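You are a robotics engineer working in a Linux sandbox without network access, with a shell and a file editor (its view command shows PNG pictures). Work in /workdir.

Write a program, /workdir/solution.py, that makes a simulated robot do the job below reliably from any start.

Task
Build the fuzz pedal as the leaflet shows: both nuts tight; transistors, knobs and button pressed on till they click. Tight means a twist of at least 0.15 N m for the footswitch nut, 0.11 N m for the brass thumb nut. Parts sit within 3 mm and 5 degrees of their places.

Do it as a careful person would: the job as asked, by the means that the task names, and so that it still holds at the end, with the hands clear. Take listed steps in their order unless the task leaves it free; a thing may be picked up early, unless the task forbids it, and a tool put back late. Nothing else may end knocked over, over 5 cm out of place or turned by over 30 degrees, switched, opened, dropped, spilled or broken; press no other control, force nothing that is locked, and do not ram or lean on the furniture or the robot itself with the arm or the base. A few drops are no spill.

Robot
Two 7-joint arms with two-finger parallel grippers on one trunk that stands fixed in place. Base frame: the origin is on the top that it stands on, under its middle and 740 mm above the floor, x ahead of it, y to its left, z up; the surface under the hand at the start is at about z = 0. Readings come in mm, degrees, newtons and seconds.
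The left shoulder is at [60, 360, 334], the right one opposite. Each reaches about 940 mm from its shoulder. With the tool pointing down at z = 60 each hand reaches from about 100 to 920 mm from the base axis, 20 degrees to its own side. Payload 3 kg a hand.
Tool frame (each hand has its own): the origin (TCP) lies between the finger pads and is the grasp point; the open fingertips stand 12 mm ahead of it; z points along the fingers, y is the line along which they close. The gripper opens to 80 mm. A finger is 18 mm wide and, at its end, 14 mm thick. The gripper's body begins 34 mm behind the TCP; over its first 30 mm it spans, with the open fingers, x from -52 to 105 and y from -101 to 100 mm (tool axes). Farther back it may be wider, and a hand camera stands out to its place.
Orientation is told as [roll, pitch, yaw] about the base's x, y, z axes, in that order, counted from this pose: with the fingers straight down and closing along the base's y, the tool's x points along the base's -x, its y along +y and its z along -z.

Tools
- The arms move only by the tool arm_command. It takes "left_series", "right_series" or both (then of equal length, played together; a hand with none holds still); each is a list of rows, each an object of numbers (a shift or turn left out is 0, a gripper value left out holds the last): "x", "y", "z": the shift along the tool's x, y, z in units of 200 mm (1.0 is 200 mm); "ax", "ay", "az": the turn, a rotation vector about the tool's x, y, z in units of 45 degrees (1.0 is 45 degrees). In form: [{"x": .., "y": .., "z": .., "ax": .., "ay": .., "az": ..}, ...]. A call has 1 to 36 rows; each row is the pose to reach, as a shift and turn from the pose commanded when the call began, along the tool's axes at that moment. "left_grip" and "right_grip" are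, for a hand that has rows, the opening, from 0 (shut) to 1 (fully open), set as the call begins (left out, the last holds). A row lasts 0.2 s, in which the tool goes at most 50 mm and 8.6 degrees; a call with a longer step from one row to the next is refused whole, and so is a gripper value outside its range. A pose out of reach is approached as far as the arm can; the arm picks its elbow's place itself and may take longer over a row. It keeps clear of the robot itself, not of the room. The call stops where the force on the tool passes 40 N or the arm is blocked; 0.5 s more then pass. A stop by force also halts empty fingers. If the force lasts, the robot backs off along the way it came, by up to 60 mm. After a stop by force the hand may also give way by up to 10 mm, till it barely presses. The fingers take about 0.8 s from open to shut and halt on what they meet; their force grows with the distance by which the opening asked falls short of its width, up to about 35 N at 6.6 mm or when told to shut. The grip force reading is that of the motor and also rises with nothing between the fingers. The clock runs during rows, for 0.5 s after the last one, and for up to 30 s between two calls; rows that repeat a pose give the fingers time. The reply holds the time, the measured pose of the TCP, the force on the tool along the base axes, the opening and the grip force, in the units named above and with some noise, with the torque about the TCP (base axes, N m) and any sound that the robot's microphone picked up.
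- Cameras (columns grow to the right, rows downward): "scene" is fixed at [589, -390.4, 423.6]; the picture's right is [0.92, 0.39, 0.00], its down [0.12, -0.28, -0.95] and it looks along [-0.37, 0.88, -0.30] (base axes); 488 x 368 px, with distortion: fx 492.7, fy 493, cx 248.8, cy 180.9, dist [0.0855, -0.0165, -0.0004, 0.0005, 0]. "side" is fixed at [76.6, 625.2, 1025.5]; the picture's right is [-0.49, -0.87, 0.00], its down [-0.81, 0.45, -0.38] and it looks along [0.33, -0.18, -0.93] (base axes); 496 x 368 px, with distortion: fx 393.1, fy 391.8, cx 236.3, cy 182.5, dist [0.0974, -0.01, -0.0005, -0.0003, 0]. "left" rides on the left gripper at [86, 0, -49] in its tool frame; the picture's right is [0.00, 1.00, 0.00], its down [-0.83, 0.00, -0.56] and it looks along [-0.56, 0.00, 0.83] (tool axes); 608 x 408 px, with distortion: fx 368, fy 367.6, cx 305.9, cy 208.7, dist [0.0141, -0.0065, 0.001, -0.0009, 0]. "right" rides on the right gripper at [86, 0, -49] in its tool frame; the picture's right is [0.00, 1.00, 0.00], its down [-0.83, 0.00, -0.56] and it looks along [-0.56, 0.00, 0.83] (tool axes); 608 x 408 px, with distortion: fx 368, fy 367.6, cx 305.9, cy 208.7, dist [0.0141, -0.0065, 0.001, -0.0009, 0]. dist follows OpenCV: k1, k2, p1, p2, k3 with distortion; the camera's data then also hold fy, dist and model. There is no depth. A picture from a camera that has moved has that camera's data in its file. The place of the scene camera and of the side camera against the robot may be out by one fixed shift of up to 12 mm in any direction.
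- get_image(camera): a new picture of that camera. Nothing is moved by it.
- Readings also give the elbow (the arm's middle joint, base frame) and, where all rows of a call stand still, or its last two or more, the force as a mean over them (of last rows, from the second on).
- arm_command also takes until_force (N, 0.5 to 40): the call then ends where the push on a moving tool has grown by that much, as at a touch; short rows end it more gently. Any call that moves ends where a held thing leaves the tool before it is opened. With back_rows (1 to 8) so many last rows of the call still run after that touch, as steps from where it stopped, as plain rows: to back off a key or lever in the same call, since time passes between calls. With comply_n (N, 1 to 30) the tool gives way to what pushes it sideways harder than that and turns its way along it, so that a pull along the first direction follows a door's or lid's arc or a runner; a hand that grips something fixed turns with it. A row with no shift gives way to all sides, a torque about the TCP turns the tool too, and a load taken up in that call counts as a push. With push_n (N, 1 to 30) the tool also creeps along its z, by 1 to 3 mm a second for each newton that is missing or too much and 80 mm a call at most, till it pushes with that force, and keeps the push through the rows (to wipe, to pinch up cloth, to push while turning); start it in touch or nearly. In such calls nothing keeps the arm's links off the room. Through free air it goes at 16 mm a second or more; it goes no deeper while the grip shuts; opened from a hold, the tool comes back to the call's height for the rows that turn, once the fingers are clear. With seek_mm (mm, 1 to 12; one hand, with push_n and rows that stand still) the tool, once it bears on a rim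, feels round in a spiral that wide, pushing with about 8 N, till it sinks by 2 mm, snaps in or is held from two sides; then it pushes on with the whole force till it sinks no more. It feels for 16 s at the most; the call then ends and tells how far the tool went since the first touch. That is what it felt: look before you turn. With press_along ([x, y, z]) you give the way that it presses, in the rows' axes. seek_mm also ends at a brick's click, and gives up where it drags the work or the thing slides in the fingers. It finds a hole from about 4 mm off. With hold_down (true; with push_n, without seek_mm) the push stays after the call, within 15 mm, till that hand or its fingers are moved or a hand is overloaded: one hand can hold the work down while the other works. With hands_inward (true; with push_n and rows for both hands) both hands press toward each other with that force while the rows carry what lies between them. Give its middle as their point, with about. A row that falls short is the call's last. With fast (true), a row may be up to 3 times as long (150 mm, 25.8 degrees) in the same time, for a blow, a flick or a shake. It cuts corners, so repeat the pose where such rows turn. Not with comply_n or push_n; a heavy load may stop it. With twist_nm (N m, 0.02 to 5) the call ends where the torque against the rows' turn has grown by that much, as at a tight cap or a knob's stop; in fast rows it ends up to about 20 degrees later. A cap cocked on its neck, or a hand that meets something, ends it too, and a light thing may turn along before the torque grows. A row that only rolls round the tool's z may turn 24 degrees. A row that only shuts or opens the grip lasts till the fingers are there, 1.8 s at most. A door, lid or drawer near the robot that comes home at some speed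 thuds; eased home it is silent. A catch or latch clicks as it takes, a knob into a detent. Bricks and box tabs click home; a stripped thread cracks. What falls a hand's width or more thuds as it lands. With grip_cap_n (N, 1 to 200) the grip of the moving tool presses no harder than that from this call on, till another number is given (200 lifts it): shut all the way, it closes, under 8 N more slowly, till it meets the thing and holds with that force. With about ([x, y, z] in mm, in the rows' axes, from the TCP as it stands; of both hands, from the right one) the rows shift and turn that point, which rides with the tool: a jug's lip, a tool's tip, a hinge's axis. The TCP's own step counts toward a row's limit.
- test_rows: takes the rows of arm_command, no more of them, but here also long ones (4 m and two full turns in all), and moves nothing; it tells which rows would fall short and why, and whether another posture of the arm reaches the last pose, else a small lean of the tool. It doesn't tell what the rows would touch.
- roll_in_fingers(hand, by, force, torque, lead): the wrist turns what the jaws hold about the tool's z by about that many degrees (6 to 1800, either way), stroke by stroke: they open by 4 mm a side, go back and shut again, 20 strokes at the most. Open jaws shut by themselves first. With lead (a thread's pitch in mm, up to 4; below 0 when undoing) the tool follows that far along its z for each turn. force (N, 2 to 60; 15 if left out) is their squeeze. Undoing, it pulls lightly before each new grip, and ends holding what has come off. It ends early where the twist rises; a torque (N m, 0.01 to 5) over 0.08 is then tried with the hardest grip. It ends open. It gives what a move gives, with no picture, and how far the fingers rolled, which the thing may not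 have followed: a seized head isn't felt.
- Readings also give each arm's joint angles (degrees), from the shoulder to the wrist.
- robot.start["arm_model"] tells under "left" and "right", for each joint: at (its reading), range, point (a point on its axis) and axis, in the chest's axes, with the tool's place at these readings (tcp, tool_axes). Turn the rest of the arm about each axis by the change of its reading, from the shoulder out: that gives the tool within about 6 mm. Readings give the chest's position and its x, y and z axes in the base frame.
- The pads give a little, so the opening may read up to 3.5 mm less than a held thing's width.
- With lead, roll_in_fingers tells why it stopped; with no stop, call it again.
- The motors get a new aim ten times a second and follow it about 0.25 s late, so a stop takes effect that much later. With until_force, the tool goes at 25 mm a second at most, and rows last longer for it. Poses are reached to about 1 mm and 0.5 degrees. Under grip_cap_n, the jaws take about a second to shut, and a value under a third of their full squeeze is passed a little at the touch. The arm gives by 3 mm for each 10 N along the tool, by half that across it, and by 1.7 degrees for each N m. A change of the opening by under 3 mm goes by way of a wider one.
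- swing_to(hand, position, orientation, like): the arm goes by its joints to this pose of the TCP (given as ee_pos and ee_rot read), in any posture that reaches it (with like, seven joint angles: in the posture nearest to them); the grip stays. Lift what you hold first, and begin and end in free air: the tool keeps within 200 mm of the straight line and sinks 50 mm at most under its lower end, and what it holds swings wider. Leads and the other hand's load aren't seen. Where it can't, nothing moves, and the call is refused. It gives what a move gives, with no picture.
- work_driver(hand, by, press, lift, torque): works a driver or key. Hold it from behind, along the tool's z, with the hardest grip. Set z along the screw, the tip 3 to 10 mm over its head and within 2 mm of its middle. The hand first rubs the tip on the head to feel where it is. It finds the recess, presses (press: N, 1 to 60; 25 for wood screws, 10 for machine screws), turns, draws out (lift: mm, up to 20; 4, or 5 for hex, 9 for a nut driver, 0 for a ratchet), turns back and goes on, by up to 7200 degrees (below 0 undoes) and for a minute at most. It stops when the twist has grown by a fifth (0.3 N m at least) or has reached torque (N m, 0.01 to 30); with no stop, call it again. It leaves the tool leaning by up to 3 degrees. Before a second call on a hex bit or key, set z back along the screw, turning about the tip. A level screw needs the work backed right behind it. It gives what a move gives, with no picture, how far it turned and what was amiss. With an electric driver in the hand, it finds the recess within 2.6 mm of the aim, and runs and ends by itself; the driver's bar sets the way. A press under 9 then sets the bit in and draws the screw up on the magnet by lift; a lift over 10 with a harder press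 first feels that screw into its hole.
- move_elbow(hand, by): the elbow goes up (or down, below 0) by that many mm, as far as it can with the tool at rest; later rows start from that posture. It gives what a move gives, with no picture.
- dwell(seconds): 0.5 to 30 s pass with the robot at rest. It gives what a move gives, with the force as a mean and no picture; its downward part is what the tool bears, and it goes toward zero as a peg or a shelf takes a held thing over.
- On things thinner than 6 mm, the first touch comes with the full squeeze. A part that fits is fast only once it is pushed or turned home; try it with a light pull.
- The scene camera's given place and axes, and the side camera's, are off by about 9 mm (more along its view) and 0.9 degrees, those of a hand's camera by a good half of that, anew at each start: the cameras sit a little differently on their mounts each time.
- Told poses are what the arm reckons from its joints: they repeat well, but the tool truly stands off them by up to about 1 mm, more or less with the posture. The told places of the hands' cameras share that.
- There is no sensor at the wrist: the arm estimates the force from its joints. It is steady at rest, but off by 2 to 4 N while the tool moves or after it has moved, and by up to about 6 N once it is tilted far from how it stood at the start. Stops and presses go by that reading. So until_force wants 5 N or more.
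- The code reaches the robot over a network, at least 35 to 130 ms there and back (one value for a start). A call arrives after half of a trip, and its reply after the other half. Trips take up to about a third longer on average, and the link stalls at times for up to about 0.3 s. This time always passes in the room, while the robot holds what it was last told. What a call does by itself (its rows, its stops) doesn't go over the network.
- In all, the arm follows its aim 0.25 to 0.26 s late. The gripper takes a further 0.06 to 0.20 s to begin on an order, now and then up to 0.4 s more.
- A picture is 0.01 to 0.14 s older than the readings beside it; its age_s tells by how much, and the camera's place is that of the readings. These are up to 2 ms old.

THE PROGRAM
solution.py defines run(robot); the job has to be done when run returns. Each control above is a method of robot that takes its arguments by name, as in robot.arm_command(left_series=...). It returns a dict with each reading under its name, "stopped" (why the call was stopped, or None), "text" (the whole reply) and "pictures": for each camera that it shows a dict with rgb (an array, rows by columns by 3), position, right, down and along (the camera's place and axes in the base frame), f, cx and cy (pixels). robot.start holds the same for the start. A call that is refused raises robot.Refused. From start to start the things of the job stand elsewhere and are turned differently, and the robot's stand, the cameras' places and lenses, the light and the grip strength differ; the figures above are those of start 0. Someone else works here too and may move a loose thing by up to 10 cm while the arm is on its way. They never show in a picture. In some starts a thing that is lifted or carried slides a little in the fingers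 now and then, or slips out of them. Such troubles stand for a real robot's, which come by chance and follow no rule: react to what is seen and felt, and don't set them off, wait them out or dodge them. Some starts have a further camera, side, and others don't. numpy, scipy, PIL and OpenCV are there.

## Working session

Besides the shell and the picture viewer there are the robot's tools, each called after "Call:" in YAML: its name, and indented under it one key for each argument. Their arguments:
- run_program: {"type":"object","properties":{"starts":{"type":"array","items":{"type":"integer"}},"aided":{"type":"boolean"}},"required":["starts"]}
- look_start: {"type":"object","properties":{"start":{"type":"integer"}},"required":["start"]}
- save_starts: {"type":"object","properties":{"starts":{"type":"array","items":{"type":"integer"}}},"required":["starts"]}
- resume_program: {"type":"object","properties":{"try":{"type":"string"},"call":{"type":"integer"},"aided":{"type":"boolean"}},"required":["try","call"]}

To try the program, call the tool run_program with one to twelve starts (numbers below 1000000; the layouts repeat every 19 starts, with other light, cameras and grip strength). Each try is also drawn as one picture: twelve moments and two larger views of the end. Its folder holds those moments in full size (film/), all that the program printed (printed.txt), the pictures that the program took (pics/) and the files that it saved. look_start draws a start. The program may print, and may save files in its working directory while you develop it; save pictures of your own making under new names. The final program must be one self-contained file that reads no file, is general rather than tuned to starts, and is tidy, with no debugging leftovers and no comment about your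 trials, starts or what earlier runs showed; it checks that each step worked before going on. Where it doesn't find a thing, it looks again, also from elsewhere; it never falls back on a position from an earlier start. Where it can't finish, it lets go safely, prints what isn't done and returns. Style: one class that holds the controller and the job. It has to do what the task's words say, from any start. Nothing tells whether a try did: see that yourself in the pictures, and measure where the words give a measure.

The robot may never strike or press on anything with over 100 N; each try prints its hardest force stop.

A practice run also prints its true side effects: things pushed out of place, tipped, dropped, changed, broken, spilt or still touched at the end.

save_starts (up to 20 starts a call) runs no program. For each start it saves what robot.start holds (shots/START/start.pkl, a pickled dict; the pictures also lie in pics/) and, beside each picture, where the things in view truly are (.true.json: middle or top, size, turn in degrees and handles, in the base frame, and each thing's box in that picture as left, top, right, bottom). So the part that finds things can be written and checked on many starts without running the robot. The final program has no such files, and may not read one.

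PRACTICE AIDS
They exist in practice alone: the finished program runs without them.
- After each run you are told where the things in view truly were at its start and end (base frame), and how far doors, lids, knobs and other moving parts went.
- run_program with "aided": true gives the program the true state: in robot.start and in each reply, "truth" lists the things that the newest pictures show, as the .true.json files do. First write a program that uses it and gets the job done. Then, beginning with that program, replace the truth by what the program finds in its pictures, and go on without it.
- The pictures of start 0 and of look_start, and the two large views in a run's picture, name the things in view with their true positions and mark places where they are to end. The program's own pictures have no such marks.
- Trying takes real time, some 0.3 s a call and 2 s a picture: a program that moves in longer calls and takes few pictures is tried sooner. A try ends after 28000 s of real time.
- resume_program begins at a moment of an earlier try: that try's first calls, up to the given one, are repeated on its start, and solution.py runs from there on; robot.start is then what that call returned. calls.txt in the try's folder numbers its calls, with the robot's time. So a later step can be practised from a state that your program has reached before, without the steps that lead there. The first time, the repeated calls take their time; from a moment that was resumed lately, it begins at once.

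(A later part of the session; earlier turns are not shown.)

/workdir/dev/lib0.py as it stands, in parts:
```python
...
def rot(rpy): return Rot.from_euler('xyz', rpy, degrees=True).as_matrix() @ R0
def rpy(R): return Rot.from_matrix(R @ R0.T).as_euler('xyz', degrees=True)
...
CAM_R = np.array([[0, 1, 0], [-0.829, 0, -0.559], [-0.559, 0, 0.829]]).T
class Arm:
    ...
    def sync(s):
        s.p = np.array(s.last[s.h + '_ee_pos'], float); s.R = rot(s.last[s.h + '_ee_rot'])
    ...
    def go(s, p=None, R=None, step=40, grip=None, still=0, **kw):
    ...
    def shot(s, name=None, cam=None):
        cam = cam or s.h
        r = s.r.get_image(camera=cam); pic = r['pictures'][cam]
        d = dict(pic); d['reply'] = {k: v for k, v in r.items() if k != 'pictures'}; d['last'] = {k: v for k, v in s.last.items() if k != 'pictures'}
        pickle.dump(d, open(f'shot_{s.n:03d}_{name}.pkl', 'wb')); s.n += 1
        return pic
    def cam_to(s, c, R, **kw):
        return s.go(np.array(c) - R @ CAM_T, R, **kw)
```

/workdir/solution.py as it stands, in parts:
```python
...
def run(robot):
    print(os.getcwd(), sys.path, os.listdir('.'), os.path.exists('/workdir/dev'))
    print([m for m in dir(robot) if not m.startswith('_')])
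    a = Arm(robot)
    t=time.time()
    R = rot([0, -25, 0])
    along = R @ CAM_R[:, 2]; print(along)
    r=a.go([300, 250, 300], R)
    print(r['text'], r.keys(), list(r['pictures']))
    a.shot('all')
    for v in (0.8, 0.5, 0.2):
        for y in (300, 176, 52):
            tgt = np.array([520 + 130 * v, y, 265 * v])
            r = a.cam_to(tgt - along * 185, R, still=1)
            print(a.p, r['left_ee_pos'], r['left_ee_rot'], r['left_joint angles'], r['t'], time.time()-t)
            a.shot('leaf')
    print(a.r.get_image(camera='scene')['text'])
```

View /workdir/pics/leaf2.png

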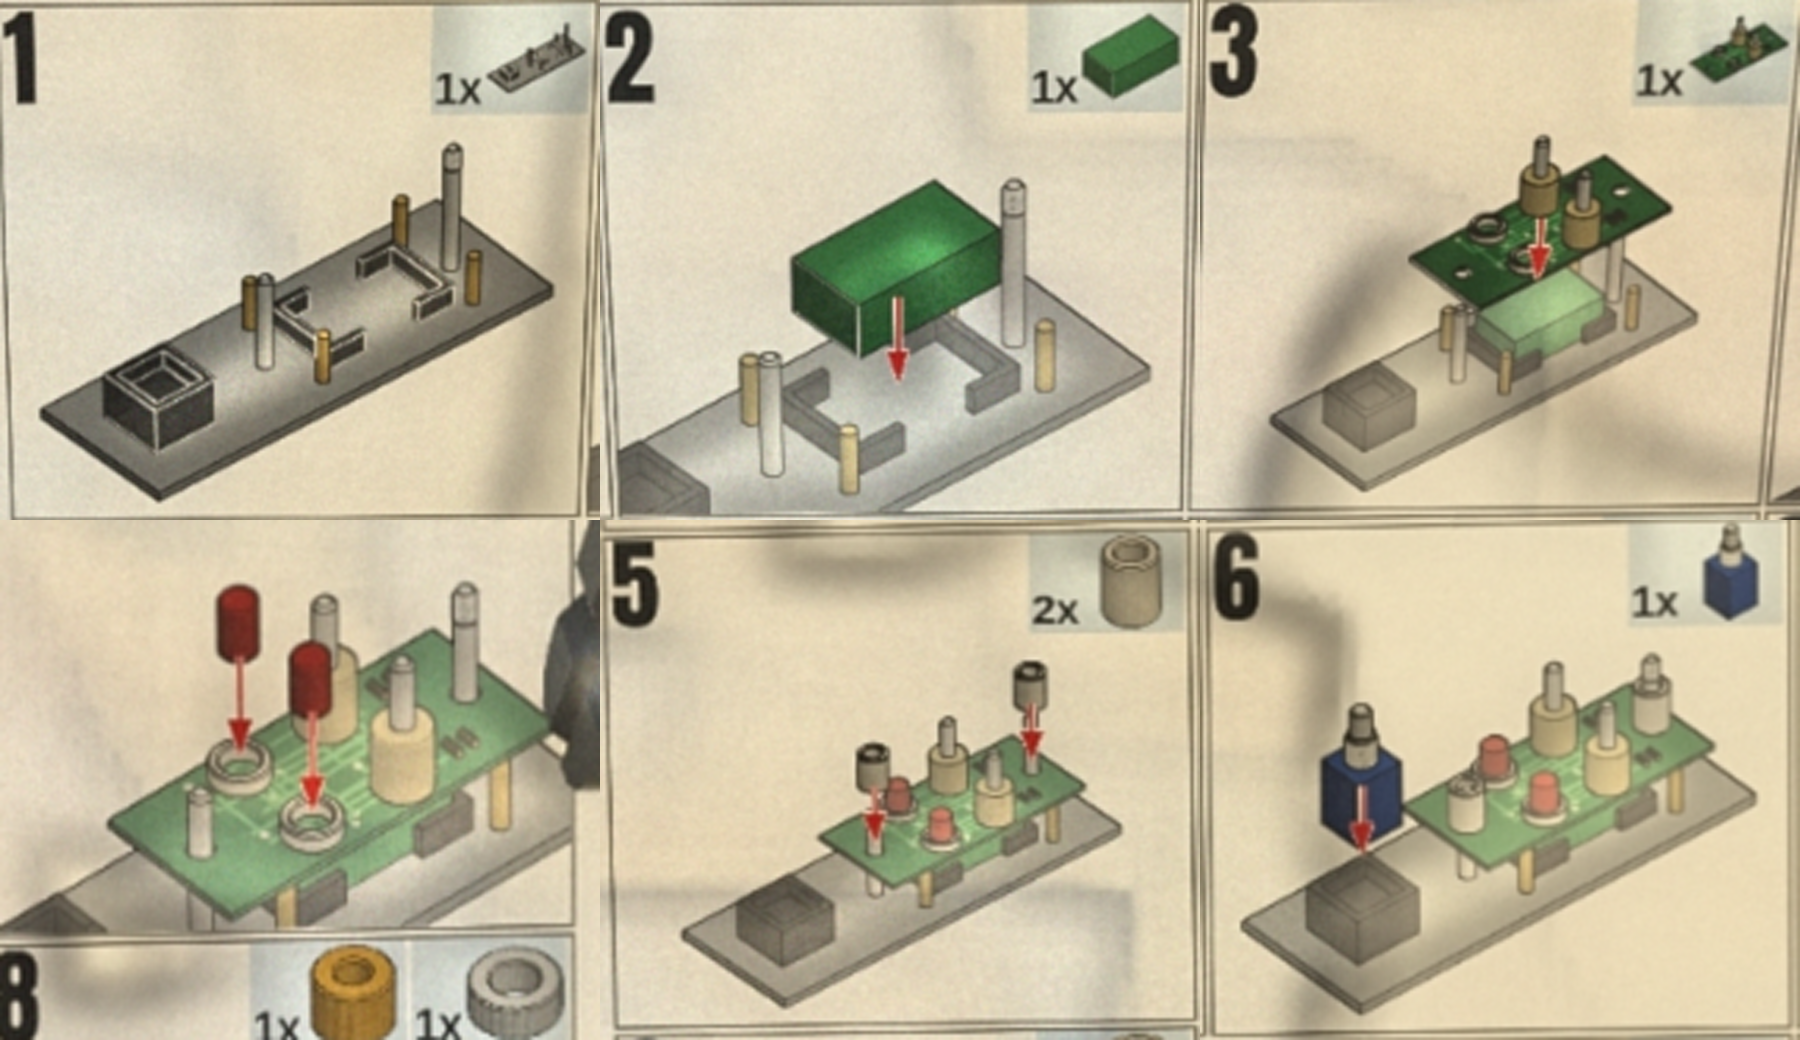

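View /workdir/pics/rooms.png

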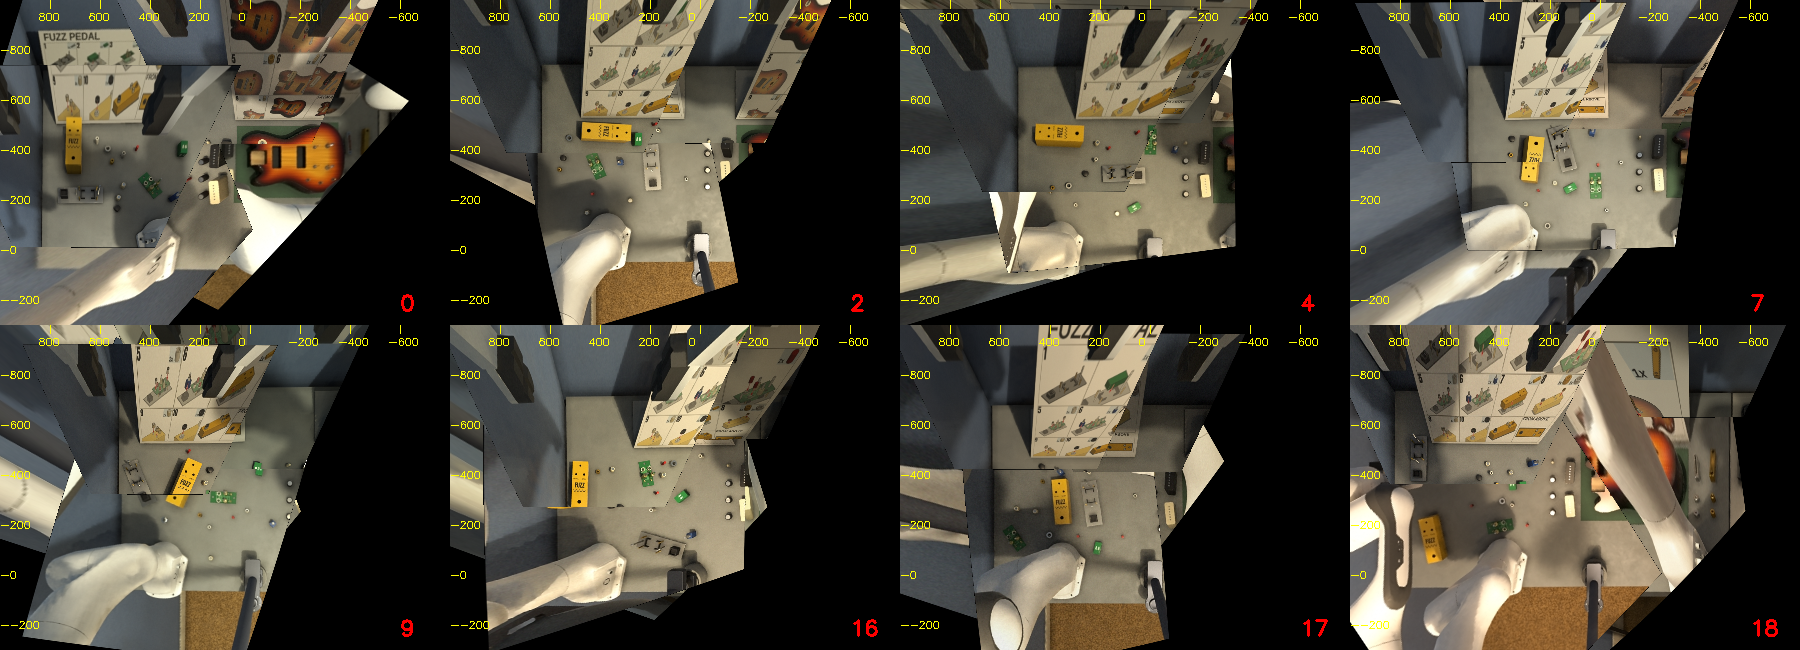

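```bash
cd /workdir; cat > dev/kin0.py <<'E'
class Kin:
    def __init__(s, start, hand):
        m = start['arm_model'][hand]
        c = np.array([0, 0, 334.])
        s.at = np.array(m['at']); s.lim = np.array(m['range'], float)
        s.pt = np.array(m['point']) + c; ax = np.array(m['axis']); s.ax = ax / np.linalg.norm(ax, axis=1)[:, None]
        s.tcp = np.array(m['tcp']) + c; s.R = Rot.from_matrix(np.array(m['tool_axes']).T).as_matrix()
    def fk(s, q):
        q = np.atleast_2d(q); n = len(q)
        R = np.tile(np.eye(3), (n, 1, 1)); t = np.zeros((n, 3)); P = []; A = []
        for i in range(7):
            P.append(R @ s.pt[i] + t); A.append(R @ s.ax[i])
            Ri = Rot.from_rotvec(np.radians(q[:, i] - s.at[i])[:, None] * s.ax[i]).as_matrix()
            t = t + (R @ (s.pt[i] - Ri @ s.pt[i])[..., None])[..., 0]; R = R @ Ri
        return R @ s.tcp + t, R @ s.R, np.stack(P, 1), np.stack(A, 1)
    def ik(s, p, R, q, iters=60, pull=None):
        q = np.atleast_2d(q).astype(float).copy()
        for it in range(iters):
            tp, tR, P, A = s.fk(q)
            e = np.concatenate([(p - tp) / 300, Rot.from_matrix(R @ tR.transpose(0, 2, 1)).as_rotvec()], 1)
            J = np.concatenate([np.cross(A, tp[:, None] - P) / 300, A], 2).transpose(0, 2, 1)
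            Ji = J.transpose(0, 2, 1) @ np.linalg.inv(J @ J.transpose(0, 2, 1) + 1e-3 * np.eye(6))
            dq = (Ji @ e[..., None])[..., 0]
            if pull is not None and it < iters - 15:
                d = np.radians(pull - q) * 0.3
                dq += d - (Ji @ (J @ d[..., None]))[..., 0]
            dq = np.degrees(dq); dq *= np.minimum(1, 20 / (np.abs(dq).max(1, keepdims=True) + 1e-9))
            q = np.clip(q + dq, s.lim[:, 0] + 2, s.lim[:, 1] - 2)
        return q, np.linalg.norm(e, axis=1) * 300
E
cat > dev/e2.py <<'E'
def run(robot):
    L = Arm(robot); Rr = Arm(robot, 'right'); kl = Kin(robot.start, 'left'); kr = Kin(robot.start, 'right')
    def rep(a, k, tag):
        r = a.last; q = r[a.h + '_joint angles']; p, R, _, _ = k.fk(q)
        print(tag, r['t'], r['stopped'], 'pos', r[a.h + '_ee_pos'], r[a.h + '_ee_rot'], 'fk', p[0], rpy(R[0]), 'q', q, 'F', r[a.h + '_force'], 'wall %.1f' % (time.time() - t0))
    t0 = time.time()
    def swing(a, k, p, R, pull):
        q, e = k.ik(np.array(p, float), R, pull, pull=np.array(pull, float)); print('want', q[0], e)
        try:
            a.last = robot.swing_to(hand=a.h, position=list(map(float, p)), orientation=list(map(float, rpy(R))), like=list(map(float, q[0]))); a.sync()
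        except robot.Refused as ex:
            print('refused', ex); return
        rep(a, k, 'swing')
    swing(L, kl, [420, 400, 400], rot([0, 0, 0]), [0, -20, 0, 140, 0, 60, 0])
    print(L.last['text'])
    swing(Rr, kr, [400, 0, 250], rot([0, 0, 0]), [40, 0, 0, 120, 0, 60, 40])
    swing(Rr, kr, [400, 0, 250], rot([0, 0, 0]), [0, 0, 60, 120, -30, 60, 40])
    for i in range(3):
        Rr.go(Rr.p + [0, 0, -20]); rep(Rr, kr, 'row')
    Rr.go(still=10); rep(Rr, kr, 'still')
    Rr.go([400, 0, 250]); rep(Rr, kr, 'row')
    Rr.go([300, -100, 250]); rep(Rr, kr, 'row')
    Rr.go([400, 0, 250]); rep(Rr, kr, 'row')
    Rr.go(R=rot([0, 0, 90])); rep(Rr, kr, 'row')
    Rr.go(R=rot([0, 0, -90])); rep(Rr, kr, 'row')
    swing(Rr, kr, [400, 0, 250], rot([0, 0, 0]), [40, 0, 0, 120, 0, 60, 40])
    Rr.go([300, 0, 200], R=rot([0, 0, 90])); rep(Rr, kr, 'row')
    Rr.go([300, 0, 200], R=rot([0, 0, 170])); rep(Rr, kr, 'row')
    Rr.last = robot.dwell(seconds=1.0); rep(Rr, kr, 'dwell')
    print(robot.test_rows(right_series=[dict(az=-2), dict(az=-2, x=1)])['text'])
    print(robot.test_rows(right_series=[dict(az=3.5)]))
    for i in range(6):
        Rr.go(Rr.p + [0.5, 0, 0]); rep(Rr, kr, 'tiny')
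    for i in range(6):
        Rr.go(Rr.p - [0.5, 0, 0]); rep(Rr, kr, 'tiny')
    for i in range(3):
        p = Rr.shot('x'); print(p['position'], p['right'], p['along'], p['age_s'], time.time() - t0)
E
cat dev/lib0.py dev/kin0.py dev/e2.py > solution.py
```

```text
(no output)
```

Call:
run_program:
  starts: [7]

```text
start 7: the program ran to its end; ended at 41 s after 33 calls; force stops 0; side effects: none; picture: runs/004_start7/film.png
truly, at the start (base frame, mm): pedal base middle [396.0, 163.0, 29.0], turned -75.0 degrees; pedal battery middle [237.0, 137.0, 9.0], turned -152.0 degrees; fuzz circuit board middle [250.0, 36.0, 18.0], turned -88.0 degrees; spacer middle [337.0, -62.0, 9.0], turned -91.0 degrees; spacer middle [150.0, -6.0, 9.0], turned 130.0 degrees; footswitch middle [455.0, 50.0, 25.0], turned 74.0 degrees; pedal cover middle [347.0, 288.0, 22.0], turned 84.0 degrees; transistor middle [229.0, 264.0, 8.0], turned -97.0 degrees; pedal knob middle [258.0, 198.0, 8.0], turned 38.0 degrees; transistor middle [330.0, 28.0, 8.0], turned -139.0 degrees; pedal knob middle [175.0, 314.0, 8.0], turned -80.0 degrees; footswitch nut middle [89.0, 228.0, 5.0], turned 80.0 degrees; brass thumb nut middle [372.0, 363.0, 6.0], turned -13.0 degrees; footswitch button middle [436.0, 357.0, 6.0], turned 138.0 degrees; pedal leaflet middle [613.0, 176.0, 133.0], turned -89.0 degrees; switch tip middle [436.0, -135.0, 9.0], turned -90.0 degrees
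truly, at the end (base frame, mm): pedal base middle [396.0, 163.0, 29.0], turned -75.0 degrees; pedal battery middle [237.0, 137.0, 9.0], turned -152.0 degrees; fuzz circuit board middle [250.0, 36.0, 18.0], turned -88.0 degrees; spacer middle [337.0, -62.0, 9.0], turned -91.0 degrees; spacer middle [150.0, -6.0, 9.0], turned 130.0 degrees; footswitch middle [455.0, 50.0, 25.0], turned 74.0 degrees; pedal cover middle [347.0, 288.0, 22.0], turned 84.0 degrees; transistor middle [229.0, 264.0, 8.0], turned -97.0 degrees; pedal knob middle [258.0, 198.0, 8.0], turned 38.0 degrees; transistor middle [330.0, 28.0, 8.0], turned -139.0 degrees; pedal knob middle [175.0, 314.0, 8.0], turned -80.0 degrees; footswitch nut middle [89.0, 228.0, 5.0], turned 80.0 degrees; brass thumb nut middle [372.0, 363.0, 6.0], turned -13.0 degrees; footswitch button middle [436.0, 357.0, 6.0], turned 138.0 degrees; control knob middle [301.0, -135.0, 8.0], turned -90.0 degrees; control knob middle [236.0, -135.0, 8.0], turned -90.0 degrees
', 'pictures': {}}
tiny 32.5 None pos [300.8, 0.0, 199.3] [-0.3, -0.1, 169.7] fk [300.86  -0.41 199.29] [ -0.28  -0.16 169.62] q [57.7, -7.1, -1.6, 149.1, 0.1, 37.8, -113.6] F [0.4, -1.2, 0.0] wall 20.2
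tiny 33.3 None pos [301.9, 0.2, 199.3] [-0.3, -0.1, 169.7] fk [302.23   0.32 199.89] [ -0.37  -0.13 169.62] q [57.7, -7.0, -1.7, 148.9, 0.1, 37.8, -113.7] F [-0.4, -1.8, 0.3] wall 20.9
tiny 34.0 None pos [301.9, 0.2, 199.3] [-0.3, -0.1, 169.7] fk [301.79  -0.35 199.21] [ -0.28  -0.17 169.62] q [57.7, -7.0, -1.7, 149.0, 0.1, 37.8, -113.7] F [-0.4, -1.9, 0.1] wall 21.4
tiny 34.8 None pos [302.7, -0.0, 200.3] [-0.3, -0.1, 169.7] fk [302.99  -0.1  200.27] [ -0.26  -0.11 169.7 ] q [57.6, -7.0, -1.7, 148.8, 0.0, 38.0, -113.8] F [-0.6, -2.0, 0.1] wall 21.9
tiny 35.5 None pos [302.7, 0.1, 200.2] [-0.3, -0.1, 169.7] fk [302.99  -0.1  200.27] [ -0.26  -0.11 169.7 ] q [57.6, -7.0, -1.7, 148.8, 0.0, 38.0, -113.8] F [-0.6, -2.3, 0.1] wall 22.3
tiny 36.3 None pos [303.9, 0.1, 200.2] [-0.3, -0.1, 169.7] fk [303.92  -0.04 200.19] [ -0.26  -0.12 169.7 ] q [57.6, -6.9, -1.8, 148.7, 0.0, 38.0, -113.9] F [-0.8, -2.0, 0.2] wall 22.8
tiny 37.0 None pos [302.9, 0.1, 200.3] [-0.3, -0.1, 169.7] fk [302.99  -0.1  200.27] [ -0.26  -0.11 169.7 ] q [57.6, -7.0, -1.7, 148.8, 0.0, 38.0, -113.8] F [-0.6, -2.4, -0.1] wall 23.2
tiny 37.8 None pos [302.9, 0.1, 200.4] [-0.3, -0.1, 169.7] fk [302.99  -0.1  200.27] [ -0.26  -0.11 169.7 ] q [57.6, -7.0, -1.7, 148.8, 0.0, 38.0, -113.8] F [-0.7, -2.6, -0.2] wall 23.7
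tiny 38.5 None pos [301.7, -0.0, 200.0] [-0.3, -0.1, 169.7] fk [301.36   0.32 200.34] [ -0.28  -0.16 169.62] q [57.7, -7.1, -1.6, 148.9, 0.1, 38.0, -113.6] F [-0.6, -2.7, -0.3] wall 24.2
tiny 39.2 None pos [301.7, -0.0, 200.0] [-0.3, -0.1, 169.7] fk [301.36   0.32 200.34] [ -0.28  -0.16 169.72] q [57.7, -7.1, -1.6, 148.9, 0.1, 38.0, -113.7] F [-0.6, -2.8, -0.2] wall 24.7
tiny 40.0 None pos [300.9, 0.2, 200.4] [-0.3, -0.1, 169.7] fk [301.23   0.15 200.57] [ -0.37  -0.13 169.52] q [57.7, -7.2, -1.6, 149.0, 0.1, 37.9, -113.5] F [-0.5, -3.2, 0.0] wall 25.1
tiny 40.7 None pos [300.9, 0.1, 200.4] [-0.3, -0.1, 169.7] fk [301.23   0.15 200.57] [ -0.37  -0.13 169.62] q [57.7, -7.2, -1.6, 149.0, 0.1, 37.9, -113.6] F [-0.3, -3.1, 0.1] wall 25.5
[385.1 -15.1 250.9] [-0.18 -0.98 -0.  ] [-0.55  0.1  -0.83] 0.029 26.436479091644287
[385.1 -15.1 250.9] [-0.18 -0.98 -0.  ] [-0.55  0.1  -0.83] 0.055 26.919084787368774
[385.1 -15.1 250.9] [-0.18 -0.98 -0.  ] [-0.55  0.1  -0.83] 0.039 27.379076719284058
```

```bash
cd /workdir; cat $(ls -d runs/* | tail -1)/printed.txt
```

```text
want [ -2.37 -35.74  -3.29 142.44  -2.    73.26  -4.45] [0.]
swing 1.2 None pos [419.8, 400.3, 399.9] [0.1, -0.1, 0.1] fk [419.83 400.37 400.01] [ 0.11 -0.06  0.03] q [-2.6, -35.8, -3.1, 142.5, -2.0, 73.2, -4.5] F [-0.4, -1.4, -0.9] wall 0.8
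t: 1.2
left_ee_pos: [419.8, 400.3, 399.9]
left_ee_rot: [0.1, -0.1, 0.1]
left_force: [-0.4, -1.4, -0.9]
left_wrist_torque: [0.07, -0.07, 0.01]
left_finger_gap: 80.1
left_grip_force: 0.1
left_joint angles: [-2.6, -35.8, -3.1, 142.5, -2.0, 73.2, -4.5]
left_elbow: [-58.0, 358.9, 638.9]
right_ee_pos: [541.9, -37.7, 330.6]
right_ee_rot: [0.0, 0.0, -0.1]
right_force: [-0.4, -0.4, 0.3]
right_wrist_torque: [0.04, -0.03, -0.01]
right_finger_gap: 80.1
right_grip_force: 0.0
right_joint angles: [29.1, 5.5, 4.8, 111.8, -0.5, 62.7, 34.2]
right_elbow: [155.0, -299.0, 641.1]
chest position: [-0.1, -0.1, 333.9]
chest axes: [[1.0, 0.0, 0.0], [0.0, 1.0, 0.0], [0.0, 0.0, 1.0]]
want [ 43.17  -2.76   3.46 134.92   0.22  47.83  46.47] [0.]
swing 2.6 None pos [399.3, -0.5, 250.6] [0.1, -0.1, -0.2] fk [399.68  -0.39 250.47] [ 0.1  -0.09 -0.26] q [35.2, -3.0, 11.4, 135.1, 0.8, 47.7, 46.3] F [-0.9, -1.2, 2.7] wall 1.7
want [ -4.1   -4.34  50.53 134.89   4.51  47.95  43.32] [0.]
swing 4.5 None pos [400.1, -0.0, 249.6] [0.0, 0.0, -0.1] fk [399.63   0.31 249.41] [0.01 0.09 0.  ] q [0.0, -3.9, 46.5, 134.9, 3.9, 47.9, 43.8] F [-2.1, -1.9, 2.9] wall 2.7
row 5.4 None pos [399.7, 0.2, 230.0] [0.0, 0.0, -0.1] fk [399.46   0.56 229.99] [ 0.05  0.02 -0.04] q [0.0, -1.2, 46.7, 136.0, 1.3, 44.8, 45.8] F [-1.1, -1.5, 2.2] wall 3.2
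row 6.1 None pos [400.0, 0.5, 210.3] [0.0, 0.0, -0.1] fk [399.6    0.79 210.3 ] [ 0.04  0.03 -0.14] q [0.1, 1.9, 46.6, 136.8, -2.0, 41.9, 48.3] F [-0.8, -1.6, 1.7] wall 3.9
row 6.8 None pos [399.3, -0.1, 190.1] [0.0, 0.0, -0.2] fk [399.9   -0.34 190.43] [ 0.04 -0.03 -0.19] q [0.5, 5.0, 45.9, 137.6, -5.7, 39.0, 50.9] F [-1.4, -1.7, 1.9] wall 4.4
still 9.6 None pos [399.7, -0.1, 189.8] [0.0, 0.0, -0.1] fk [399.73  -0.42 189.83] [-0.    0.02 -0.11] q [0.5, 5.1, 45.9, 137.6, -5.8, 39.0, 50.9] F [-1.7, -1.8, 1.5] wall 6.0
row 10.6 None pos [399.1, 0.4, 250.7] [0.1, 0.0, -0.1] fk [399.41   0.17 251.18] [ 0.12 -0.09 -0.2 ] q [0.3, -4.3, 46.2, 135.0, 4.2, 47.9, 43.8] F [0.0, -2.0, 0.7] wall 6.7
row 11.9 None pos [300.3, -99.9, 250.5] [0.3, -0.2, -0.1] fk [ 300.19 -100.15  250.49] [ 0.33 -0.15 -0.17] q [10.3, -34.9, 38.8, 158.8, 27.0, 52.6, 26.8] F [-1.1, -0.6, 1.3] wall 7.7
row 13.2 None pos [400.3, -0.1, 250.6] [-0.1, 0.2, -0.2] fk [400.08  -0.06 250.41] [-0.14  0.16 -0.1 ] q [-4.7, -4.3, 51.1, 134.7, 4.5, 48.3, 43.4] F [-1.0, -0.3, 0.4] wall 8.6
row 16.2 None pos [399.8, 0.2, 250.3] [0.2, 0.1, 90.1] fk [399.89   0.47 250.63] [ 0.11  0.09 90.12] q [1.9, -3.8, 44.6, 134.7, 3.6, 48.2, -46.1] F [0.2, -1.7, 0.1] wall 10.2
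row 21.3 None pos [400.3, -0.2, 250.8] [-0.1, -0.2, -89.9] fk [400.5   -0.19 250.78] [ -0.11  -0.19 -90.  ] q [-36.8, -19.2, 81.7, 133.7, 24.3, 52.0, 118.8] F [-0.6, -1.0, 1.3] wall 13.0
want [ 43.17  -2.76   3.46 134.92   0.22  47.83  46.47] [0.]
swing 24.4 None pos [399.6, -0.1, 249.9] [-0.1, 0.1, 0.1] fk [399.9   -0.21 249.84] [-0.13  0.19  0.05] q [39.6, -2.7, 7.0, 134.8, 0.5, 48.1, 46.2] F [-1.7, -3.0, 0.6] wall 15.1
row 27.4 None pos [300.6, 0.2, 199.8] [-0.2, -0.2, 90.1] fk [300.93  -0.06 200.16] [-0.25 -0.21 89.98] q [47.4, -7.3, 9.0, 149.1, 1.7, 37.8, -35.0] F [1.0, -2.4, -0.4] wall 17.0
row 30.1 None pos [300.8, 0.0, 199.4] [-0.3, -0.1, 169.9] fk [300.24   0.01 199.29] [ -0.28  -0.16 169.92] q [57.8, -7.1, -1.6, 149.1, 0.1, 37.8, -113.8] F [0.5, -1.2, -0.1] wall 18.8
dwell 31.7 None pos [300.8, 0.0, 199.3] [-0.3, -0.1, 169.7] fk [300.86  -0.41 199.29] [ -0.28  -0.16 169.62] q [57.7, -7.1, -1.6, 149.1, 0.1, 37.8, -113.6] F [0.5, -1.3, -0.1] wall 19.5
every row is in reach
{'stopped': None, 'text': 'every row is in reach', 'every row is in reach': '', 'pictures': {}}
tiny 32.5 None pos [300.8, 0.0, 199.3] [-0.3, -0.1, 169.7] fk [300.86  -0.41 199.29] [ -0.28  -0.16 169.62] q [57.7, -7.1, -1.6, 149.1, 0.1, 37.8, -113.6] F [0.4, -1.2, 0.0] wall 20.2
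tiny 33.3 None pos [301.9, 0.2, 199.3] [-0.3, -0.1, 169.7] fk [302.23   0.32 199.89] [ -0.37  -0.13 169.62] q [57.7, -7.0, -1.7, 148.9, 0.1, 37.8, -113.7] F [-0.4, -1.8, 0.3] wall 20.9
tiny 34.0 None pos [301.9, 0.2, 199.3] [-0.3, -0.1, 169.7] fk [301.79  -0.35 199.21] [ -0.28  -0.17 169.62] q [57.7, -7.0, -1.7, 149.0, 0.1, 37.8, -113.7] F [-0.4, -1.9, 0.1] wall 21.4
tiny 34.8 None pos [302.7, -0.0, 200.3] [-0.3, -0.1, 169.7] fk [302.99  -0.1  200.27] [ -0.26  -0.11 169.7 ] q [57.6, -7.0, -1.7, 148.8, 0.0, 38.0, -113.8] F [-0.6, -2.0, 0.1] wall 21.9
tiny 35.5 None pos [302.7, 0.1, 200.2] [-0.3, -0.1, 169.7] fk [302.99  -0.1  200.27] [ -0.26  -0.11 169.7 ] q [57.6, -7.0, -1.7, 148.8, 0.0, 38.0, -113.8] F [-0.6, -2.3, 0.1] wall 22.3
tiny 36.3 None pos [303.9, 0.1, 200.2] [-0.3, -0.1, 169.7] fk [303.92  -0.04 200.19] [ -0.26  -0.12 169.7 ] q [57.6, -6.9, -1.8, 148.7, 0.0, 38.0, -113.9] F [-0.8, -2.0, 0.2] wall 22.8
tiny 37.0 None pos [302.9, 0.1, 200.3] [-0.3, -0.1, 169.7] fk [302.99  -0.1  200.27] [ -0.26  -0.11 169.7 ] q [57.6, -7.0, -1.7, 148.8, 0.0, 38.0, -113.8] F [-0.6, -2.4, -0.1] wall 23.2
tiny 37.8 None pos [302.9, 0.1, 200.4] [-0.3, -0.1, 169.7] fk [302.99  -0.1  200.27] [ -0.26  -0.11 169.7 ] q [57.6, -7.0, -1.7, 148.8, 0.0, 38.0, -113.8] F [-0.7, -2.6, -0.2] wall 23.7
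tiny 38.5 None pos [301.7, -0.0, 200.0] [-0.3, -0.1, 169.7] fk [301.36   0.32 200.34] [ -0.28  -0.16 169.62] q [57.7, -7.1, -1.6, 148.9, 0.1, 38.0, -113.6] F [-0.6, -2.7, -0.3] wall 24.2
tiny 39.2 None pos [301.7, -0.0, 200.0] [-0.3, -0.1, 169.7] fk [301.36   0.32 200.34] [ -0.28  -0.16 169.72] q [57.7, -7.1, -1.6, 148.9, 0.1, 38.0, -113.7] F [-0.6, -2.8, -0.2] wall 24.7
tiny 40.0 None pos [300.9, 0.2, 200.4] [-0.3, -0.1, 169.7] fk [301.23   0.15 200.57] [ -0.37  -0.13 169.52] q [57.7, -7.2, -1.6, 149.0, 0.1, 37.9, -113.5] F [-0.5, -3.2, 0.0] wall 25.1
tiny 40.7 None pos [300.9, 0.1, 200.4] [-0.3, -0.1, 169.7] fk [301.23   0.15 200.57] [ -0.37  -0.13 169.62] q [57.7, -7.2, -1.6, 149.0, 0.1, 37.9, -113.6] F [-0.3, -3.1, 0.1] wall 25.5
[385.1 -15.1 250.9] [-0.18 -0.98 -0.  ] [-0.55  0.1  -0.83] 0.029 26.436479091644287
[385.1 -15.1 250.9] [-0.18 -0.98 -0.  ] [-0.55  0.1  -0.83] 0.055 26.919084787368774
[385.1 -15.1 250.9] [-0.18 -0.98 -0.  ] [-0.55  0.1  -0.83] 0.039 27.379076719284058
```

```bash
cd /workdir; cat > dev/e3.py <<'E'
def run(robot):
    L = Arm(robot); A = Arm(robot, 'right'); kl = Kin(robot.start, 'left'); kr = Kin(robot.start, 'right')
    def swing(a, k, p, R, pull):
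        q, e = k.ik(np.array(p, float), R, pull, pull=np.array(pull, float))
        a.last = robot.swing_to(hand=a.h, position=list(map(float, p)), orientation=list(map(float, rpy(R))), like=list(map(float, q[0]))); a.sync()
    swing(L, kl, [560, 400, 500], rot([0, 0, 0]), [0, -20, 0, 140, 0, 60, 0])
    T = {}
    for t in robot.start['truth']: T.setdefault(t['name'], []).append(t)
    swing(A, kr, [400, 100, 200], rot([0, 0, 0]), [40, 0, 0, 120, 0, 60, 40])
    todo = [('base', [396, 163], 110), ('base', [396+50*.966, 163+50*.259], 85), ('base', [396-60*.966, 163-60*.259], 70), ('cover', [347, 288], 130), ('board', [250, 36], 70), ('battery', [237, 137], 50), ('knob', [258, 198], 45), ('transistor', [330, 28], 45), ('spacer', [337, -62], 45), ('switch', [440, 50], 75)]
    for name, xy, z in todo:
        A.go([xy[0], xy[1], 130]); 
        A.go([xy[0], xy[1], 130], rot([0, 0, -45]))
        for yaw in (-45, 30, 105, 180):
            A.go([xy[0], xy[1], max(z, 80)], rot([0, 0, yaw]), still=1); A.shot(name)
        for yaw in (120, 30):
            R = rot([0, 0, yaw]) @ Rot.from_euler('y', 25, degrees=True).as_matrix()
            A.cam_to(np.array([xy[0], xy[1], z - 20]) - R @ CAM_R[:, 2] * 140, R, still=1); A.shot(name)
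            print(name, yaw, A.p, A.last['right_ee_pos'], A.last['right_ee_rot'], A.last['right_joint angles'])
        A.go([xy[0], xy[1], 130], rot([0, 0, 0]))
    A.go([400, 0, 200]); A.go([400, -250, 300])
    swing(L, kl, [400, 360, 150], rot([0, 0, 0]), [0, -20, 0, 140, 0, 60, 0])
    L.n = 100
    for name, xy in (('thumb', [372, 363]), ('button', [436, 357])):
        for yaw in (-45, 30, 105):
            L.go([xy[0], xy[1], 70], rot([0, 0, yaw]), still=1); L.shot(name)
        L.go(R=rot([0, 0, 0]))
E
cat dev/lib0.py dev/kin0.py dev/e3.py > solution.py
```

```text
(no output)
```

Call:
run_program:
  starts: [7]
  aided: true

```text
start 7: the program ran to its end; ended at 229 s after 169 calls; force stops 1, the hardest at 50 N; side effects: none; picture: runs/005_start7/film.png
truly, at the start (base frame, mm): pedal base middle [396.0, 163.0, 29.0], turned -75.0 degrees; pedal battery middle [237.0, 137.0, 9.0], turned -152.0 degrees; fuzz circuit board middle [250.0, 36.0, 18.0], turned -88.0 degrees; spacer middle [337.0, -62.0, 9.0], turned -91.0 degrees; spacer middle [150.0, -6.0, 9.0], turned 130.0 degrees; footswitch middle [455.0, 50.0, 25.0], turned 74.0 degrees; pedal cover middle [347.0, 288.0, 22.0], turned 84.0 degrees; transistor middle [229.0, 264.0, 8.0], turned -97.0 degrees; pedal knob middle [258.0, 198.0, 8.0], turned 38.0 degrees; transistor middle [330.0, 28.0, 8.0], turned -139.0 degrees; pedal knob middle [175.0, 314.0, 8.0], turned -80.0 degrees; footswitch nut middle [89.0, 228.0, 5.0], turned 80.0 degrees; brass thumb nut middle [372.0, 363.0, 6.0], turned -13.0 degrees; footswitch button middle [436.0, 357.0, 6.0], turned 138.0 degrees; pedal leaflet middle [613.0, 176.0, 133.0], turned -89.0 degrees; switch tip middle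 [436.0, -135.0, 9.0], turned -90.0 degrees
truly, at the end (base frame, mm): pedal base middle [396.0, 163.0, 29.0], turned -75.0 degrees; pedal battery middle [237.0, 137.0, 9.0], turned -152.0 degrees; fuzz circuit board middle [250.0, 36.0, 18.0], turned -88.0 degrees; spacer middle [337.0, -62.0, 9.0], turned -91.0 degrees; spacer middle [150.0, -6.0, 9.0], turned 130.0 degrees; footswitch middle [455.0, 50.0, 25.0], turned 74.0 degrees; pedal cover middle [347.0, 288.0, 22.0], turned 84.0 degrees; transistor middle [229.0, 264.0, 8.0], turned -97.0 degrees; pedal knob middle [258.0, 198.0, 8.0], turned 38.0 degrees; transistor middle [330.0, 28.0, 8.0], turned -139.0 degrees; pedal knob middle [175.0, 314.0, 8.0], turned -80.0 degrees; footswitch nut middle [89.0, 228.0, 5.0], turned 80.0 degrees; brass thumb nut middle [372.0, 363.0, 6.0], turned -13.0 degrees; footswitch button middle [436.0, 357.0, 6.0], turned 138.0 degrees; black pickup middle [396.0, -205.0, 16.0], turned -94.0 degrees; pedal leaflet middle [654.0, 158.0, 133.0], turned -90.0 degrees
2 147.51] [377.9, 193.4, 147.5] [-0.1, 24.7, 120.1] [46.8, 38.6, 22.9, 92.1, -35.7, 72.1, -35.7]
base 30 [426.62 180.68 147.51] [426.3, 181.3, 147.6] [0.1, 24.9, 30.2] [42.0, 45.9, 15.6, 76.8, -0.8, 81.2, 25.3]
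base 120 [426.62 206.57 122.51] [425.5, 206.8, 122.7] [0.2, 24.7, 120.1] [46.2, 46.7, 21.8, 81.8, -37.8, 73.5, -39.1]
base 30 [474.92 193.63 122.51] [475.0, 194.2, 122.6] [-0.1, 25.1, 30.1] [41.7, 58.6, 16.0, 57.7, -4.1, 88.3, 23.9]
base 120 [320.36 178.08 107.51] [319.7, 178.3, 107.5] [0.1, 24.8, 120.3] [44.3, 38.4, 28.8, 101.1, -39.4, 68.1, -27.2]
base 30 [368.66 165.14 107.51] [368.2, 165.7, 107.8] [-0.1, 25.0, 30.2] [38.7, 41.9, 21.7, 92.2, -3.2, 70.6, 29.4]
cover 120 [329.32 318.62 167.51] [328.9, 318.5, 167.4] [-0.1, 25.0, 120.0] [62.0, 61.2, 24.2, 48.8, -37.6, 93.1, -37.4]
cover 30 [377.62 305.68 167.51] [335.3, 314.7, 167.2] [0.0, 24.9, 105.4] [66.3, 72.4, 21.5, 26.1, -33.0, 104.8, -30.6]
STOP stopped in row 3 (right hand): the force on the tool passed its limit at 50 N (the readings are from after the stop); the commanded pose is now the measured one
board 120 [232.32  66.62 107.51] [233.8, 59.8, 110.4] [0.5, 24.6, 121.1] [29.0, 21.5, 43.8, 132.1, -39.3, 57.7, -19.1]
board 30 [280.62  53.68 107.51] [283.1, 47.7, 110.3] [0.6, 25.6, 31.3] [22.3, 23.1, 35.3, 127.4, -1.6, 56.3, 28.0]
battery 120 [219.32 167.62  87.51] [219.8, 159.8, 91.2] [1.3, 23.1, 124.7] [44.7, 34.7, 34.7, 112.9, -39.8, 63.0, -20.6]
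battery 30 [267.62 154.68  87.51] [269.5, 150.5, 89.3] [2.0, 26.1, 35.1] [37.8, 36.3, 28.0, 108.4, -2.2, 61.0, 31.0]
knob 120 [240.32 228.62  82.51] [236.3, 221.8, 86.6] [1.4, 23.2, 124.7] [41.3, 49.3, 44.1, 95.9, -49.4, 74.7, -18.9]
knob 30 [288.62 215.68  82.51] [285.2, 213.0, 84.3] [2.2, 26.4, 35.2] [29.3, 53.8, 44.2, 90.6, -20.2, 70.5, 42.6]
transistor 120 [312.32  58.62  82.51] [320.7, 58.1, 81.3] [1.2, 23.0, 124.8] [12.0, 35.8, 52.1, 125.6, -56.7, 61.6, -21.3]
transistor 30 [360.62  45.68  82.51] [369.7, 49.1, 79.1] [2.2, 26.3, 35.0] [7.6, 40.7, 44.8, 113.9, -20.5, 63.2, 30.2]
spacer 120 [319.32 -31.38  82.51] [334.1, -31.0, 78.8] [1.1, 23.1, 124.8] [-4.8, 29.2, 58.5, 139.3, -61.5, 55.3, -22.2]
spacer 30 [367.62 -44.32  82.51] [383.4, -40.4, 77.4] [2.0, 26.0, 35.0] [-7.1, 35.4, 49.5, 125.7, -24.2, 59.7, 26.0]
switch 120 [422.32  80.62 112.51] [429.0, 87.5, 107.0] [1.2, 22.9, 124.8] [9.2, 44.1, 52.7, 109.1, -59.9, 70.2, -32.0]
switch 30 [470.62  67.68 112.51] [479.1, 78.7, 105.4] [2.0, 26.2, 35.1] [10.2, 52.0, 44.3, 88.3, -25.7, 79.1, 26.1]
```

```bash
cd /workdir; cat > dev/sheet.py <<'E'
import cv2, numpy as np, pickle, glob, sys
def sheet(files,out,cols=3,scale=1.0,gamma=1.0):
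    ims=[]
    for f in files:
        im=pickle.load(open(f,'rb'))['rgb'][...,::-1] if f.endswith('pkl') else cv2.imread(f)
        im=np.ascontiguousarray(cv2.resize(im,(int(608*scale),int(408*scale)),interpolation=cv2.INTER_AREA))
        cv2.putText(im,f.split('/')[-1][:-4],(3,14),0,0.45,(0,255,255)); ims.append(im)
    while len(ims)%cols: ims.append(ims[0]*0)
    cv2.imwrite(out,np.vstack([np.hstack(ims[r:r+cols]) for r in range(0,len(ims),cols)]))
if __name__=='__main__':
    sheet(sys.argv[3:],'/workdir/pics/s.png',int(sys.argv[1]),float(sys.argv[2]))
E
R=$(ls -d runs/* | tail -1); python3 dev/sheet.py 3 1 $R/shot_00[0-5]* $R/shot_006* $R/shot_010* $R/shot_016*
```

```text
(no output)
```

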